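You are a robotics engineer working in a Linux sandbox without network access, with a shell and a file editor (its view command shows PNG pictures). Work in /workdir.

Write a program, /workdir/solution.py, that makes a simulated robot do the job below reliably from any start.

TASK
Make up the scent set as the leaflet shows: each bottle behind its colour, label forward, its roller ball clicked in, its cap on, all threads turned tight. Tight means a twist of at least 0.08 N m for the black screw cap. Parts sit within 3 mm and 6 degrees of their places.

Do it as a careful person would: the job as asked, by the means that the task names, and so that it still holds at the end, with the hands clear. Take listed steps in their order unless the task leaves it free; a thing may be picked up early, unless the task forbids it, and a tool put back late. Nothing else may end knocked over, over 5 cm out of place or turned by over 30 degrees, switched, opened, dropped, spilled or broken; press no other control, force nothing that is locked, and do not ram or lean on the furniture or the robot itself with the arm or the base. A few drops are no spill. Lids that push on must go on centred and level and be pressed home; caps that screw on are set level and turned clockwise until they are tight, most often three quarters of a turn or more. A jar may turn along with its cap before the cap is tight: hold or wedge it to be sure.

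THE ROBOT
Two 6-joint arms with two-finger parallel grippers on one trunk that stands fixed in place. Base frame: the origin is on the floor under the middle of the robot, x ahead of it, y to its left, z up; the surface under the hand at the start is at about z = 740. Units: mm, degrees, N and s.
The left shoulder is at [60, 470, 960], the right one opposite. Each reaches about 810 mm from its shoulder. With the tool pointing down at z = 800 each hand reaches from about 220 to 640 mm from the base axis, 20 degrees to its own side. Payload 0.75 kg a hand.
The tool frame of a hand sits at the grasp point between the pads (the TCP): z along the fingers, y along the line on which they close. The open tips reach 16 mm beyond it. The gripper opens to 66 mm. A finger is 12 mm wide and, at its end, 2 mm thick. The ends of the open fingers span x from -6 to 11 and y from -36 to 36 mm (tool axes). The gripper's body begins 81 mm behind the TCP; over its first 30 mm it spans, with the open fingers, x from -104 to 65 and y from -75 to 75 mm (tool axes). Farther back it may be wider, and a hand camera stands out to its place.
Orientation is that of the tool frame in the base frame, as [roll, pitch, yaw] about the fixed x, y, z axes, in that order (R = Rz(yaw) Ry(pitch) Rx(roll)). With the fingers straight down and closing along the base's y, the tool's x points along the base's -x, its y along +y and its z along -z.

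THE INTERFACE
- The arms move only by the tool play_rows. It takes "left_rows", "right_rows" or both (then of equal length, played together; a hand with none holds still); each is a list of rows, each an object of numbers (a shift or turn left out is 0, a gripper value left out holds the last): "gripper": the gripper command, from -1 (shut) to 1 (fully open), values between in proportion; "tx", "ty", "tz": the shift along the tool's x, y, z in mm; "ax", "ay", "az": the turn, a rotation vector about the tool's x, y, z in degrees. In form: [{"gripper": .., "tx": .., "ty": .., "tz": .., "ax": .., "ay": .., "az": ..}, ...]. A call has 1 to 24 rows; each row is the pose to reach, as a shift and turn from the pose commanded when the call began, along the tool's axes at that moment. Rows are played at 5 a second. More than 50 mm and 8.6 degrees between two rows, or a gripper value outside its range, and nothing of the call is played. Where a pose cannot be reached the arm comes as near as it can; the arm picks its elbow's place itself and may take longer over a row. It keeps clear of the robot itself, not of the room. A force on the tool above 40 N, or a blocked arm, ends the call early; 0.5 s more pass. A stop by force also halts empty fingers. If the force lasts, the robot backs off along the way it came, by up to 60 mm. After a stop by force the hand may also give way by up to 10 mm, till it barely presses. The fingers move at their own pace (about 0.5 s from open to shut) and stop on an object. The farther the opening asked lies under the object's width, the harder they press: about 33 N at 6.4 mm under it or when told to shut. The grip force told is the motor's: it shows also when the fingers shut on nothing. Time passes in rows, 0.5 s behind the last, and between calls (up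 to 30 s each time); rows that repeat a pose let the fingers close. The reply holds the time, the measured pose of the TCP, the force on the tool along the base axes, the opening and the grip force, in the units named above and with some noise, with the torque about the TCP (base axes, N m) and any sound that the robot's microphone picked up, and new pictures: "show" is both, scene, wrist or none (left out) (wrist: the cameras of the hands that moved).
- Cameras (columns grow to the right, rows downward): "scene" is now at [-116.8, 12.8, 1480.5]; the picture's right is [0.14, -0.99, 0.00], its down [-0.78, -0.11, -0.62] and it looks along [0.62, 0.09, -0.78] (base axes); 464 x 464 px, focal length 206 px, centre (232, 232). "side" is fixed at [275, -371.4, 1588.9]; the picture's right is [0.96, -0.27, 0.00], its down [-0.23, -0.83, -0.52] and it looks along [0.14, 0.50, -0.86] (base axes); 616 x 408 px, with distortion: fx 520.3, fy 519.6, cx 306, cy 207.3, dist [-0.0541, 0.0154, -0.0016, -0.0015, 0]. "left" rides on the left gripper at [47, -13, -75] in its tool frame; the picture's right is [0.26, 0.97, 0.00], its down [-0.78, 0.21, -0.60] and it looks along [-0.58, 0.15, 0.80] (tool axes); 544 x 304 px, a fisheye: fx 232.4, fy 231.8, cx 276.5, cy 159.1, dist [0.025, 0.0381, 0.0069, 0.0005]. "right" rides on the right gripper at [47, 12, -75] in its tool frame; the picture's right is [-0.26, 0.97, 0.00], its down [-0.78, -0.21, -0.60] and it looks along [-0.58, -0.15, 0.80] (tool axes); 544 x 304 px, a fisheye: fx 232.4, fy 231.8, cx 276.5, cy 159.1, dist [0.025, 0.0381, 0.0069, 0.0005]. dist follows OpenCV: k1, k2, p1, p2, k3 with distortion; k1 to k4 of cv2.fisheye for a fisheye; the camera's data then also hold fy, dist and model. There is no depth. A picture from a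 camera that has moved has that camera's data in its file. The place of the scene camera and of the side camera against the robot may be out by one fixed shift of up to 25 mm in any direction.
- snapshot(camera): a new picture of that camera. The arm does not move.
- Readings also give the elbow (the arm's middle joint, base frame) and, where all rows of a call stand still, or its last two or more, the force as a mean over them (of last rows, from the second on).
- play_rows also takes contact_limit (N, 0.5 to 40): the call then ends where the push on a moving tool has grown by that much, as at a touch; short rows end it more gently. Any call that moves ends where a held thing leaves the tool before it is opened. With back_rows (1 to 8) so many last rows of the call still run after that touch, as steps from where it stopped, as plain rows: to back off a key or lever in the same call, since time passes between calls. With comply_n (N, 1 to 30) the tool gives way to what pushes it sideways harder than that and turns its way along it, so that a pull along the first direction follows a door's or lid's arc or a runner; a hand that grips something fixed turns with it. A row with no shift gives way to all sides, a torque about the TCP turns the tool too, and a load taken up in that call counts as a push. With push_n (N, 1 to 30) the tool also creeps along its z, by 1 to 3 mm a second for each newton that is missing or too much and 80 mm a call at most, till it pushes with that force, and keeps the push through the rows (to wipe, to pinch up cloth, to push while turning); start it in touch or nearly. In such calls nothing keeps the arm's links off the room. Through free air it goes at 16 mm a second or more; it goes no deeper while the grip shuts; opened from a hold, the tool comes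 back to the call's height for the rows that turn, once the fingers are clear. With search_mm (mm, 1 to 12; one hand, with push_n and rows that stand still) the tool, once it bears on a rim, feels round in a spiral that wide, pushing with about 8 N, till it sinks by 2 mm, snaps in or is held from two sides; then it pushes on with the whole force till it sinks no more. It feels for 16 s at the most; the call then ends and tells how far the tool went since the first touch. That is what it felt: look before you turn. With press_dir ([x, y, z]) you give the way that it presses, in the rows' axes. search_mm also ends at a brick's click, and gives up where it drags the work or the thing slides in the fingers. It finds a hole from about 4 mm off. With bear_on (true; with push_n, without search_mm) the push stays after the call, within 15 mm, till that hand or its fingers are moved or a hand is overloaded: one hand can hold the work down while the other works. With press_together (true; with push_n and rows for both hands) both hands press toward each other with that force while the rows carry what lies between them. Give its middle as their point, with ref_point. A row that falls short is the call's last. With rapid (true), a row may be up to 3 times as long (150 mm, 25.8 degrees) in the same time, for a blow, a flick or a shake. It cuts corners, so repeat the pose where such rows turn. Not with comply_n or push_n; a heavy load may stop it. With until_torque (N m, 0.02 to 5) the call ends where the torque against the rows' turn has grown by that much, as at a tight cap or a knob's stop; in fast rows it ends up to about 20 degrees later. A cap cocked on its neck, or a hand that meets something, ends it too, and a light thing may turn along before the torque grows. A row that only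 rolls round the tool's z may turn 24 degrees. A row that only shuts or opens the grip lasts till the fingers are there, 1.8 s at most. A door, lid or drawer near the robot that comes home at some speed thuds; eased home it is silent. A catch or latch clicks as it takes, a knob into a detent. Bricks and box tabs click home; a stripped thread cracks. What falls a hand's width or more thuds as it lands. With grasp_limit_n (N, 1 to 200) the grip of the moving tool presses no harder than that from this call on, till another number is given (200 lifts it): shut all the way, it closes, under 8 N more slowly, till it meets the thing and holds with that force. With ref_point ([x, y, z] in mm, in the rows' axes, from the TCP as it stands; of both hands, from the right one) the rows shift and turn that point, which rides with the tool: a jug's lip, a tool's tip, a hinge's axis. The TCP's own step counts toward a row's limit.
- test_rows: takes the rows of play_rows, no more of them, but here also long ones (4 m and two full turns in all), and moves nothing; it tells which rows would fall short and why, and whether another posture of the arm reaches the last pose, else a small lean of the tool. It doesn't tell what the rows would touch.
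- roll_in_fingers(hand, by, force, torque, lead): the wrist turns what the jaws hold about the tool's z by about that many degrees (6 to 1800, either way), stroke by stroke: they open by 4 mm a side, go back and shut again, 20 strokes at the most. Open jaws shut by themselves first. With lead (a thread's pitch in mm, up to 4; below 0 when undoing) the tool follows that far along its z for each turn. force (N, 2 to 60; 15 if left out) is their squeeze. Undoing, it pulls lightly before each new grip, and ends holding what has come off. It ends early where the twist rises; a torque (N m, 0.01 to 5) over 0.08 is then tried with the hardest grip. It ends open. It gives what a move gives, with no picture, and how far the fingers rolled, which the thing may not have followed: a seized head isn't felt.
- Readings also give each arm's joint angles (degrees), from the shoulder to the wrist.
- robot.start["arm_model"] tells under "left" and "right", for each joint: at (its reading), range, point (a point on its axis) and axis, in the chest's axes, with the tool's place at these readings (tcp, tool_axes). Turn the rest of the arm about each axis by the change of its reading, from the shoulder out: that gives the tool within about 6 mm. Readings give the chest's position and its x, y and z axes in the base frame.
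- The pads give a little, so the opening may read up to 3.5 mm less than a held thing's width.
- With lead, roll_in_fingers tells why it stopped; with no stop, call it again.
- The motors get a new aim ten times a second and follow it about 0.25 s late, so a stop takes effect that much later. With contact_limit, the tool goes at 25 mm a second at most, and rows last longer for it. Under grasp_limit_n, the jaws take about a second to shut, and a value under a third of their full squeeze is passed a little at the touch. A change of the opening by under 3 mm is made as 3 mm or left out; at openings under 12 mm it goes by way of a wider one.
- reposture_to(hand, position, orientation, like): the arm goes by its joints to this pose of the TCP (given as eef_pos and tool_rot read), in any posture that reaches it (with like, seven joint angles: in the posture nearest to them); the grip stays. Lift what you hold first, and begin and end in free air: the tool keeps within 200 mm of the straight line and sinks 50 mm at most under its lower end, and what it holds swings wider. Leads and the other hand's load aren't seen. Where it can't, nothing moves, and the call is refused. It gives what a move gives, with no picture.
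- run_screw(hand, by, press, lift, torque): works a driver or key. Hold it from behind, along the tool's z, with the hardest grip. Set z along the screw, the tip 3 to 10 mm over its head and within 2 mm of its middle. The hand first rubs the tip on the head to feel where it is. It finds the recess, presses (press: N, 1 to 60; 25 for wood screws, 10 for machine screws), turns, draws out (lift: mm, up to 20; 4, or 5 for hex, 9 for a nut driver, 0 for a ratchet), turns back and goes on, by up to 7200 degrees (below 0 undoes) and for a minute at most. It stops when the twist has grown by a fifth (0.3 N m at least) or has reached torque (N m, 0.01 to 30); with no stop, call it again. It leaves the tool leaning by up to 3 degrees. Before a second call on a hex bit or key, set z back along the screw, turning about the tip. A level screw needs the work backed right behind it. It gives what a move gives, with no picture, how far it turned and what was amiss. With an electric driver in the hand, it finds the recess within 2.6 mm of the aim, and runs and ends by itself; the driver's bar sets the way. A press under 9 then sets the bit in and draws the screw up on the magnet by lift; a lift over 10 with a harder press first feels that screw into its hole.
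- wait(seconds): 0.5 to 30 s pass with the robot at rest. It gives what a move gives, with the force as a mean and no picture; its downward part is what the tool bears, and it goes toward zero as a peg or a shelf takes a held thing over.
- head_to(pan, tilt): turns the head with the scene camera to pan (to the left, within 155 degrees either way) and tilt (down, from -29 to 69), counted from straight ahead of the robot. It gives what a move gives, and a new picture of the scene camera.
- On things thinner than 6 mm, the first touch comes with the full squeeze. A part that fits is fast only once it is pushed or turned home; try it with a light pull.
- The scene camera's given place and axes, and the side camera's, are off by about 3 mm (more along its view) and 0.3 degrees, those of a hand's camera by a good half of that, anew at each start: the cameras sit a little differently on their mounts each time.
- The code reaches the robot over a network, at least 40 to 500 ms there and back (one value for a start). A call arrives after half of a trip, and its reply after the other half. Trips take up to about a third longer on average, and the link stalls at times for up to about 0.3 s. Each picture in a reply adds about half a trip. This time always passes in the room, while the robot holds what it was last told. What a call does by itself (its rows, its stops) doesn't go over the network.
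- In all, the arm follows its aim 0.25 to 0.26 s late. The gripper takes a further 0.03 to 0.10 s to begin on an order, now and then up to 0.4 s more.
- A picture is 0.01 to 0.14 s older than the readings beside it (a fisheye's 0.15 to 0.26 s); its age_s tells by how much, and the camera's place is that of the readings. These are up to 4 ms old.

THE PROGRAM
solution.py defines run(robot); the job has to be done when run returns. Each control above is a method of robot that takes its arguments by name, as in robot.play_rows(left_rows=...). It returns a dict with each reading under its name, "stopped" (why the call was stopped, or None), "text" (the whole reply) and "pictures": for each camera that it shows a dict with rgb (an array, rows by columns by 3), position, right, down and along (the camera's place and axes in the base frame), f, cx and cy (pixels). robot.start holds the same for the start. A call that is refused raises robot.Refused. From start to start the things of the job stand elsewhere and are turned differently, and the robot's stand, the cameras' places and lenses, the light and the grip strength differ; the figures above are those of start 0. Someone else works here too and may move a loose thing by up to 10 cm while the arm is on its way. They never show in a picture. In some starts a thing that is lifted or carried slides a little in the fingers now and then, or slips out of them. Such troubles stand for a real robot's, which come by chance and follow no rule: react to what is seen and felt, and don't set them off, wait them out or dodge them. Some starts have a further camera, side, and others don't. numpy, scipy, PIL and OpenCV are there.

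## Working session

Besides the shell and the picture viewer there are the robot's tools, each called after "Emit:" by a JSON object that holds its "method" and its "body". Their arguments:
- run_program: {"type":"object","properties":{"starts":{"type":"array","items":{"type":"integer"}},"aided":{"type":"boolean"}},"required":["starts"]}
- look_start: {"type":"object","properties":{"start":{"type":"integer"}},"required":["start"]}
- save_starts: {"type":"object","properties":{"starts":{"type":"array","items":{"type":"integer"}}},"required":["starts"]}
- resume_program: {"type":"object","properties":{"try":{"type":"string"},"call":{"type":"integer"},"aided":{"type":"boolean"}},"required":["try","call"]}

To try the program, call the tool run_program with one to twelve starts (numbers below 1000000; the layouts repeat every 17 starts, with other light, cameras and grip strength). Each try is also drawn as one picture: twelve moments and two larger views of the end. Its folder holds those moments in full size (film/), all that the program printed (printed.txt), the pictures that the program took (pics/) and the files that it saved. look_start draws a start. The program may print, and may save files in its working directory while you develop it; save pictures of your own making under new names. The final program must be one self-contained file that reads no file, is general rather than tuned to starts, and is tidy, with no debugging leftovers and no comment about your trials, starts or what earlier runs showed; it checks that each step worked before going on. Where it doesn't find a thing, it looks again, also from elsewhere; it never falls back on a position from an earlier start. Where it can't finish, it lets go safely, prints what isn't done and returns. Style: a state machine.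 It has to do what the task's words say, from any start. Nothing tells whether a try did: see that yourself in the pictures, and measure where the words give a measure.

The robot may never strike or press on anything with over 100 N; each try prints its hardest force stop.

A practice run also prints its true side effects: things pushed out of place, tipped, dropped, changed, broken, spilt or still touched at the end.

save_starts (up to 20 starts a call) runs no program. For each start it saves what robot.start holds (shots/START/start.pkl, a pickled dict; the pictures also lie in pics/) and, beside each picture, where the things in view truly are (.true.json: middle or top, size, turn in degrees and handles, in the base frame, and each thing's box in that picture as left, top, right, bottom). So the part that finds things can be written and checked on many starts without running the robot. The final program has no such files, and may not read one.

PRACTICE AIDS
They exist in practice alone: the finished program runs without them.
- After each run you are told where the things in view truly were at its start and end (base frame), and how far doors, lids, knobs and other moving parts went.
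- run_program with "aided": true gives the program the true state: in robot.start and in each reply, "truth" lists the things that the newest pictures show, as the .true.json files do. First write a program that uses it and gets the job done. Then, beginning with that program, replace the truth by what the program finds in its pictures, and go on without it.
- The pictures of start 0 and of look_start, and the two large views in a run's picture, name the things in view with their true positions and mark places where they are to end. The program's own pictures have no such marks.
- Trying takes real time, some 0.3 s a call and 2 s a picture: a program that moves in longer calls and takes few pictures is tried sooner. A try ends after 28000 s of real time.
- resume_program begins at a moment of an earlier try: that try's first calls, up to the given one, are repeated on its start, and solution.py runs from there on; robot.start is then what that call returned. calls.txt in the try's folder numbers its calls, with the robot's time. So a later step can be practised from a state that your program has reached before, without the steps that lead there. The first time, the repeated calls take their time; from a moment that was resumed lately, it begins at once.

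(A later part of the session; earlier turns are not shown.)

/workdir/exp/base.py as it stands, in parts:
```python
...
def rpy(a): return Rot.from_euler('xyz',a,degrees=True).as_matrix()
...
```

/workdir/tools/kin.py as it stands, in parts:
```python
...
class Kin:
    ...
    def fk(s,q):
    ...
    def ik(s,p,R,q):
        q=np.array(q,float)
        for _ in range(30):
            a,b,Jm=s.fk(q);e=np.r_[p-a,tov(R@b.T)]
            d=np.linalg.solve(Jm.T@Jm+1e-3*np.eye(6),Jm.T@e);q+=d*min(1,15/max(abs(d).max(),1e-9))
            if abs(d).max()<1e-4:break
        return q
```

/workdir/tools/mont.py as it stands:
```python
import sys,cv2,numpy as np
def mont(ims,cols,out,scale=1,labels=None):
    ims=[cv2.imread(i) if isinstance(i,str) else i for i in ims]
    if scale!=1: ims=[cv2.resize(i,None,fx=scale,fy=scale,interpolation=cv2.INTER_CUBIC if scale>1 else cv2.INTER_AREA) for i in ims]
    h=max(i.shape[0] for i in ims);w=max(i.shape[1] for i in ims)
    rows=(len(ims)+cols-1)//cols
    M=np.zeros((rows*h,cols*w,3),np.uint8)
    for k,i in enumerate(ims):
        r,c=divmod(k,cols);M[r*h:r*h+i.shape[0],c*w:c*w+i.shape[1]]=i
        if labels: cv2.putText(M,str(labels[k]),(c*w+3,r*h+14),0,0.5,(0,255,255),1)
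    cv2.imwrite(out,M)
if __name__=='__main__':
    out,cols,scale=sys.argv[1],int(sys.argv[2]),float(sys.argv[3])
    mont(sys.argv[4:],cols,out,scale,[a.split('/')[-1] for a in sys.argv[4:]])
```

View /workdir/v/a.png

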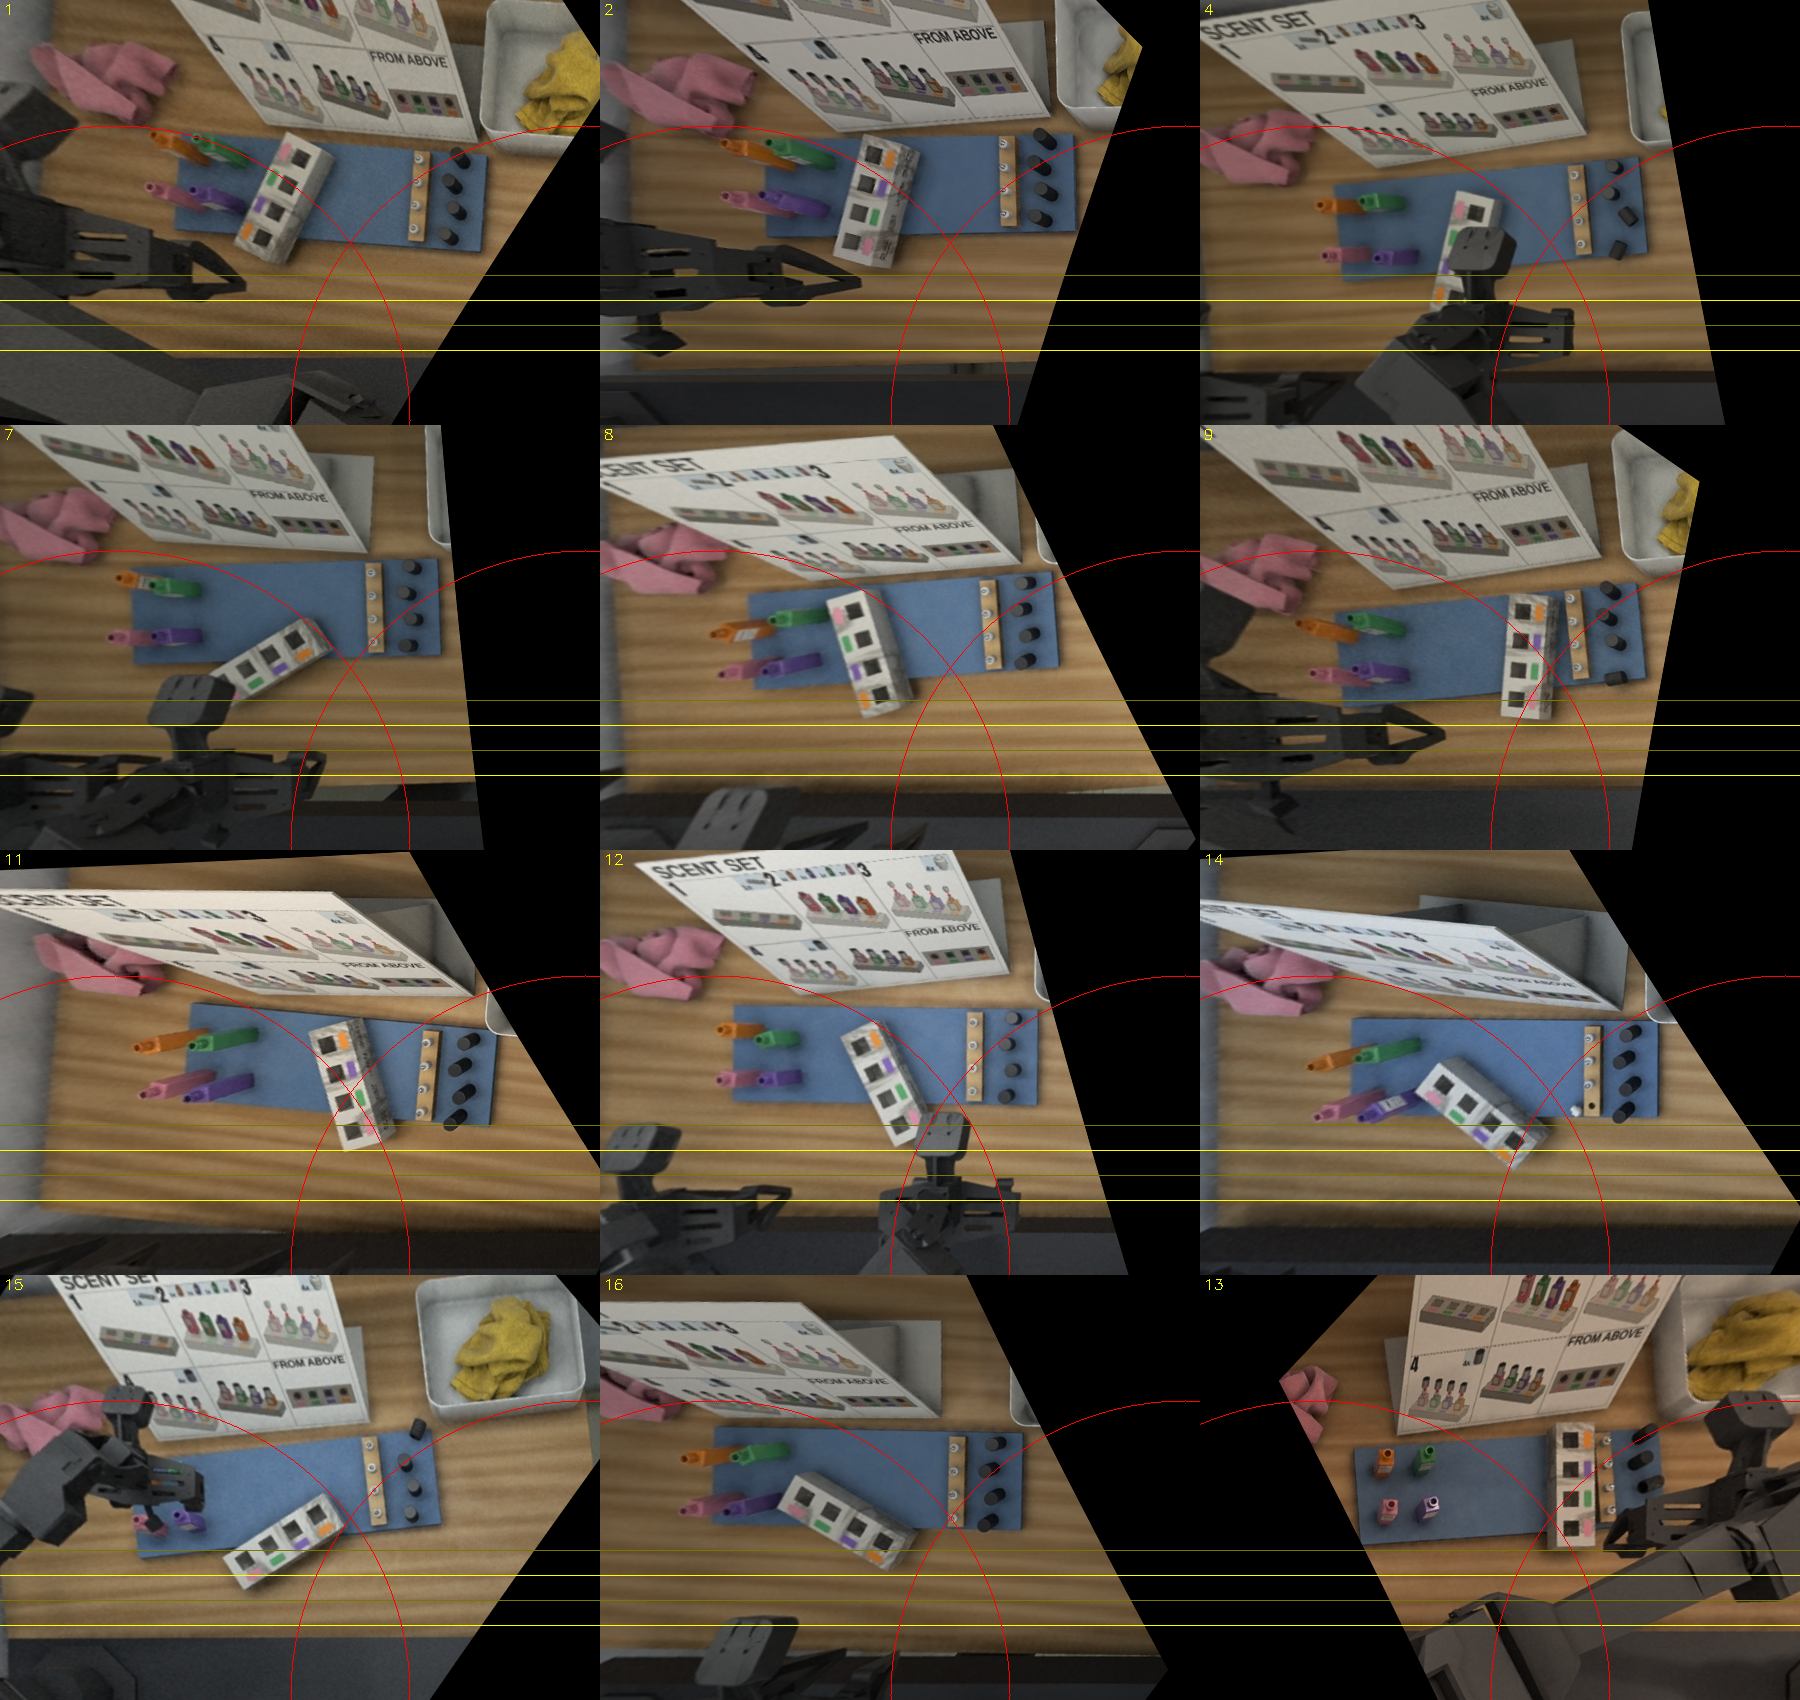

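```bash
cd /workdir; cat > tools/cal5.py <<'E'
from blk0 import *
st=pickle.load(open('shots/5/start.pkl','rb'));s='left';K=Kin(st,s)
for run,rng in (('006_start5',range(2,9)),('004_start5',range(22,42))):
  L=[l for l in pickle.load(open(f'runs/{run}/log.pkl','rb')) if 'rows' in l and l['side']==s]
  for i in rng:
    l=L[i];d=l['d'];q=K.ik(np.array(d[s+'_eef_pos']),rpy(d[s+'_tool_rot']),np.array(d[s+'_joint angles'])[J]);c=K.ik(l['cp'],l['cR'],q)
    p,R,Jm=K.fk(q);F=np.array(d[s+'_wrist_force']);T=np.array(d[s+'_wrist_torque'])
    Jv=Jm[:3]*180/np.pi/1000
    print('lag',c-q,'kp*lag',np.radians(c-q)*[43,265,227,10,37,10.4],'-JvF',-(Jv.T@F),'-JwT',-(Jm[3:].T@T))
E
python3 tools/cal5.py
```

```text
lag [-0.14 -0.16 -0.52 -0.04  0.04 -0.32] kp*lag [-0.1  -0.73 -2.05 -0.01  0.03 -0.06] -JvF [-0.38  2.82  1.95 -0.13  0.46  0.  ] -JwT [ 0.05 -0.3  -0.3  -0.07 -0.3  -0.05]
lag [ 0.04 -0.22 -0.49  0.12 -0.09 -0.3 ] kp*lag [ 0.03 -1.04 -1.93  0.02 -0.06 -0.05] -JvF [-0.23  1.58 -1.41 -0.08 -1.96 -0.  ] -JwT [ 0.02 -0.41 -0.41  0.31 -0.41 -0.02]
lag [-0.01 -1.51 -1.    0.11  0.86 -0.04] kp*lag [-0.01 -6.98 -3.96  0.02  0.55 -0.01] -JvF [-0.11 -4.59 -2.24 -0.04  0.09  0.  ] -JwT [-0.08  0.59  0.59  0.23  0.59  0.07]
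lag [ 0.02 -2.79 -1.5  -0.14  0.78 -0.7 ] kp*lag [  0.02 -12.9   -5.94  -0.02   0.5   -0.13] -JvF [ 0.24 -8.41 -3.39  0.09  0.87  0.  ] -JwT [ 0.08  0.65  0.65 -0.08  0.65 -0.08]
lag [-0.01 -3.84 -2.01 -0.02  0.69 -0.42] kp*lag [ -0.   -17.78  -7.95  -0.     0.45  -0.08] -JvF [ -0.12 -10.15  -2.95  -0.04   2.16   0.  ] -JwT [ 0.06  0.48  0.48 -0.02  0.48 -0.06]
lag [ 0.02 -4.97 -1.46 -0.04  0.41 -0.37] kp*lag [  0.01 -22.97  -5.77  -0.01   0.26  -0.07] -JvF [  0.04 -11.56  -1.96   0.02   3.85   0.  ] -JwT [ 0.03  0.51  0.51  0.02  0.51 -0.03]
lag [  6.49 -22.5   29.3    0.11 -13.7   70.6 ] kp*lag [   4.87 -104.05  116.1     0.02   -8.85   12.81] -JvF [ 0.14 -7.58 -8.74  0.05 -4.28 -0.  ] -JwT [-0.01  0.52  0.52 -0.11  0.52  0.02]
lag [ 0.12  0.58 -0.51 -0.1   0.03 -0.25] kp*lag [ 0.09  2.69 -2.01 -0.02  0.02 -0.04] -JvF [ 0.06 -1.38 -4.47  0.02 -2.9  -0.  ] -JwT [ 0.08  0.15  0.15 -0.07  0.15 -0.08]
lag [ 0.2   0.15  0.24  0.06 -0.31 -0.28] kp*lag [ 0.15  0.69  0.93  0.01 -0.2  -0.05] -JvF [ 0.12  1.02  0.35  0.05 -0.2   0.  ] -JwT [ 0.01 -0.31 -0.31 -0.11 -0.31 -0.01]
lag [ 0.21 -1.22  0.67  0.22 -0.45  0.04] kp*lag [ 0.16 -5.64  2.66  0.04 -0.29  0.01] -JvF [0.68 0.4  4.63 0.26 3.42 0.  ] -JwT [-0.06 -0.31 -0.31  0.09 -0.31  0.06]
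lag [-0.15 -0.88  0.42  0.34 -0.4  -0.45] kp*lag [-0.11 -4.06  1.66  0.06 -0.26 -0.08] -JvF [ 0.02 -0.33  3.95  0.01  2.63  0.  ] -JwT [-0.03 -0.3  -0.3   0.09 -0.3   0.05]
lag [ 0.26  0.46 -0.19 -0.12 -0.19 -0.31] kp*lag [ 0.19  2.13 -0.74 -0.02 -0.12 -0.06] -JvF [ 0.1  -1.5  -4.52  0.04 -2.67 -0.  ] -JwT [ 0.08  0.26  0.26 -0.13  0.26 -0.08]
lag [-0.12  0.63 -0.38  0.18 -0.4  -0.3 ] kp*lag [-0.09  2.9  -1.5   0.03 -0.26 -0.05] -JvF [-0.   -0.46 -3.71 -0.01 -2.58 -0.  ] -JwT [ 0.05 -0.31 -0.31 -0.05 -0.31 -0.05]
lag [-0.23  0.61 -0.37  0.21 -0.17 -0.32] kp*lag [-0.17  2.82 -1.47  0.04 -0.11 -0.06] -JvF [-0.29 -1.01 -3.94 -0.12 -2.52 -0.  ] -JwT [ 0.03  0.05  0.05 -0.06  0.05 -0.03]
lag [-0.24  0.55 -0.51  0.21  0.04 -0.33] kp*lag [-0.18  2.53 -2.04  0.04  0.03 -0.06] -JvF [-0.22 -0.99 -4.33 -0.09 -2.82 -0.  ] -JwT [ 0.07  0.09  0.09 -0.06  0.09 -0.07]
lag [-0.21  0.64 -0.49  0.23  0.15 -0.4 ] kp*lag [-0.16  2.96 -1.95  0.04  0.1  -0.07] -JvF [-0.18 -1.69 -4.91 -0.08 -2.98 -0.  ] -JwT [ 0.05  0.32  0.32 -0.09  0.32 -0.05]
lag [-0.24  0.58 -0.34  0.23  0.06 -0.43] kp*lag [-0.18  2.67 -1.36  0.04  0.04 -0.08] -JvF [-0.6  -1.43 -4.61 -0.23 -2.87  0.  ] -JwT [ 0.05  0.31  0.31 -0.02  0.31 -0.05]
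lag [-0.21  0.65 -0.46  0.22  0.1  -0.41] kp*lag [-0.16  3.02 -1.82  0.04  0.07 -0.07] -JvF [-0.37 -1.27 -4.48 -0.14 -2.85 -0.  ] -JwT [ 0.06  0.31  0.31 -0.06  0.31 -0.06]
lag [-0.04  0.37  0.08  0.22 -0.15 -0.23] kp*lag [-0.03  1.7   0.3   0.04 -0.09 -0.04] -JvF [-0.2   0.37 -0.46 -0.08 -0.5   0.  ] -JwT [ 0.02  0.03  0.03 -0.08  0.03 -0.02]
lag [ 0.1   0.09  0.43  0.22 -0.22 -0.09] kp*lag [ 0.08  0.42  1.69  0.04 -0.14 -0.02] -JvF [0.1  1.35 1.8  0.04 0.79 0.  ] -JwT [ 0.02 -0.2  -0.2  -0.04 -0.2  -0.02]
lag [ 0.16 -0.15  0.52  0.2  -0.3  -0.03] kp*lag [ 0.12 -0.7   2.08  0.04 -0.19 -0.  ] -JvF [-0.14  1.7   3.3  -0.05  1.77  0.  ] -JwT [ 0.02 -0.29 -0.29 -0.02 -0.29 -0.02]
lag [ 0.17 -0.41  0.41  0.22 -0.25 -0.02] kp*lag [ 0.13 -1.89  1.64  0.04 -0.16 -0.  ] -JvF [ 0.64  0.76  3.51  0.24  2.32 -0.  ] -JwT [-0.   -0.36 -0.36 -0.06 -0.36  0.  ]
lag [ 0.15 -0.6   0.35  0.2  -0.22 -0.03] kp*lag [ 0.11 -2.77  1.39  0.04 -0.14 -0.01] -JvF [ 0.7   0.51  3.76  0.27  2.6  -0.  ] -JwT [ 0.02 -0.25 -0.25 -0.1  -0.25 -0.02]
lag [ 0.2  -0.88  0.55  0.18 -0.36  0.02] kp*lag [ 0.15 -4.07  2.2   0.03 -0.24  0.  ] -JvF [-0.19  0.22  4.14 -0.06  3.    0.  ] -JwT [ 0.02 -0.25 -0.25 -0.04 -0.25 -0.02]
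lag [ 0.08 -0.98  0.33  0.25 -0.22 -0.13] kp*lag [ 0.06 -4.54  1.3   0.04 -0.14 -0.02] -JvF [0.34 0.29 4.62 0.14 3.31 0.  ] -JwT [ 0.02 -0.29 -0.29 -0.07 -0.29 -0.02]
lag [ 0.03 -1.02  0.3   0.19 -0.29 -0.05] kp*lag [ 0.02 -4.71  1.2   0.03 -0.19 -0.01] -JvF [ 0.1  -0.04  4.42  0.04  3.3   0.  ] -JwT [ 0.03 -0.32 -0.32 -0.09 -0.32 -0.03]
lag [-0.18 -0.67 -0.23  0.25  0.02 -0.29] kp*lag [-0.13 -3.11 -0.91  0.04  0.02 -0.05] -JvF [-0.45 -1.31  1.56 -0.17  1.7   0.  ] -JwT [ 0.06 -0.09 -0.09 -0.12 -0.09 -0.06]
```

```bash
cd /workdir; cat > tools/col.py <<'E'
from blk0 import *
import json
from mont import mont
rows=[]
for s in range(17):
    d=pickle.load(open(f'shots/{s}/start.pkl','rb'))
    for c in('left','right','scene'):
        rgb=d['pictures'][c]['rgb'];T=json.load(open(f'shots/{s}/pics/000_{c}.true.json'))['things']
        hsv=cv2.cvtColor(cv2.GaussianBlur(rgb,(0,0),1).astype(np.float32)/255,cv2.COLOR_RGB2HSV)
        out=[]
        def st(m): return tuple(np.round(np.median(hsv[m],0)*[1,100,100]).astype(int).tolist()) if m.sum()>15 else None
        H,S,V=hsv.transpose(2,0,1)
        o={}
        for t in T:
            if 'box' not in t: continue
            b=np.zeros(H.shape,bool);l,tp,r,bt=[max(0,v) for v in t['box']];b[tp:bt,l:r]=1
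            n=t['name'].split()[0]
            m={'blue':(H>190)&(H<240)&(S>.25)&(V>.15),'marble':(S<.2)&(V>np.percentile(V[b],70)) if b.any() else b,'green':(H>90)&(H<175)&(S>.3),'purple':(H>240)&(H<290)&(S>.3),'pink':((H>300)|(H<8))&(S>.2),'orange':(H>10)&(H<35)&(S>.68)}.get(n)
            if m is not None:o[n]=st(m&b)
        o['wood']=st((H>20)&(H<48)&(S>.3)&(V>.2))
        rows.append((s,c,o))
for n in('blue','wood','marble','green','purple','pink','orange'):
    for cams in(('left','right'),('scene',)):
        a=np.array([o[n] for s,c,o in rows if c in cams and o.get(n)]);print(n,cams[0],len(a),'min',a.min(0),'med',np.median(a,0),'max',a.max(0))
E
python3 tools/col.py
```

```text
blue left 33 min [207  28  30] med [212.  35.  45.] max [216  46  65]
blue scene 17 min [208  26  32] med [212.  36.  42.] max [217  44  55]
wood left 34 min [30 34 40] med [33. 45. 53.] max [37 51 80]
wood scene 17 min [30 37 37] med [33. 43. 46.] max [38 50 57]
marble left 33 min [28  1 54] med [45.  7. 71.] max [212  15  98]
marble scene 17 min [22  3 47] med [50.  6. 64.] max [228  19  81]
green left 23 min [129  38  17] med [142.  44.  31.] max [160  51  47]
green scene 14 min [126  34  24] med [140.  39.  27.] max [159  47  41]
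purple left 29 min [247  34  25] med [256.  41.  37.] max [263  48  54]
purple scene 16 min [248  36  27] med [253.   39.   34.5] max [263  49  43]
pink left 23 min [329  28  25] med [341.  35.  38.] max [348  39  65]
pink scene 17 min [323  26  30] med [342.  30.  37.] max [350  35  47]
orange left 15 min [24 72 27] med [27. 76. 49.] max [29 78 67]
orange scene 9 min [25 73 33] med [27. 74. 47.] max [27 75 60]
```

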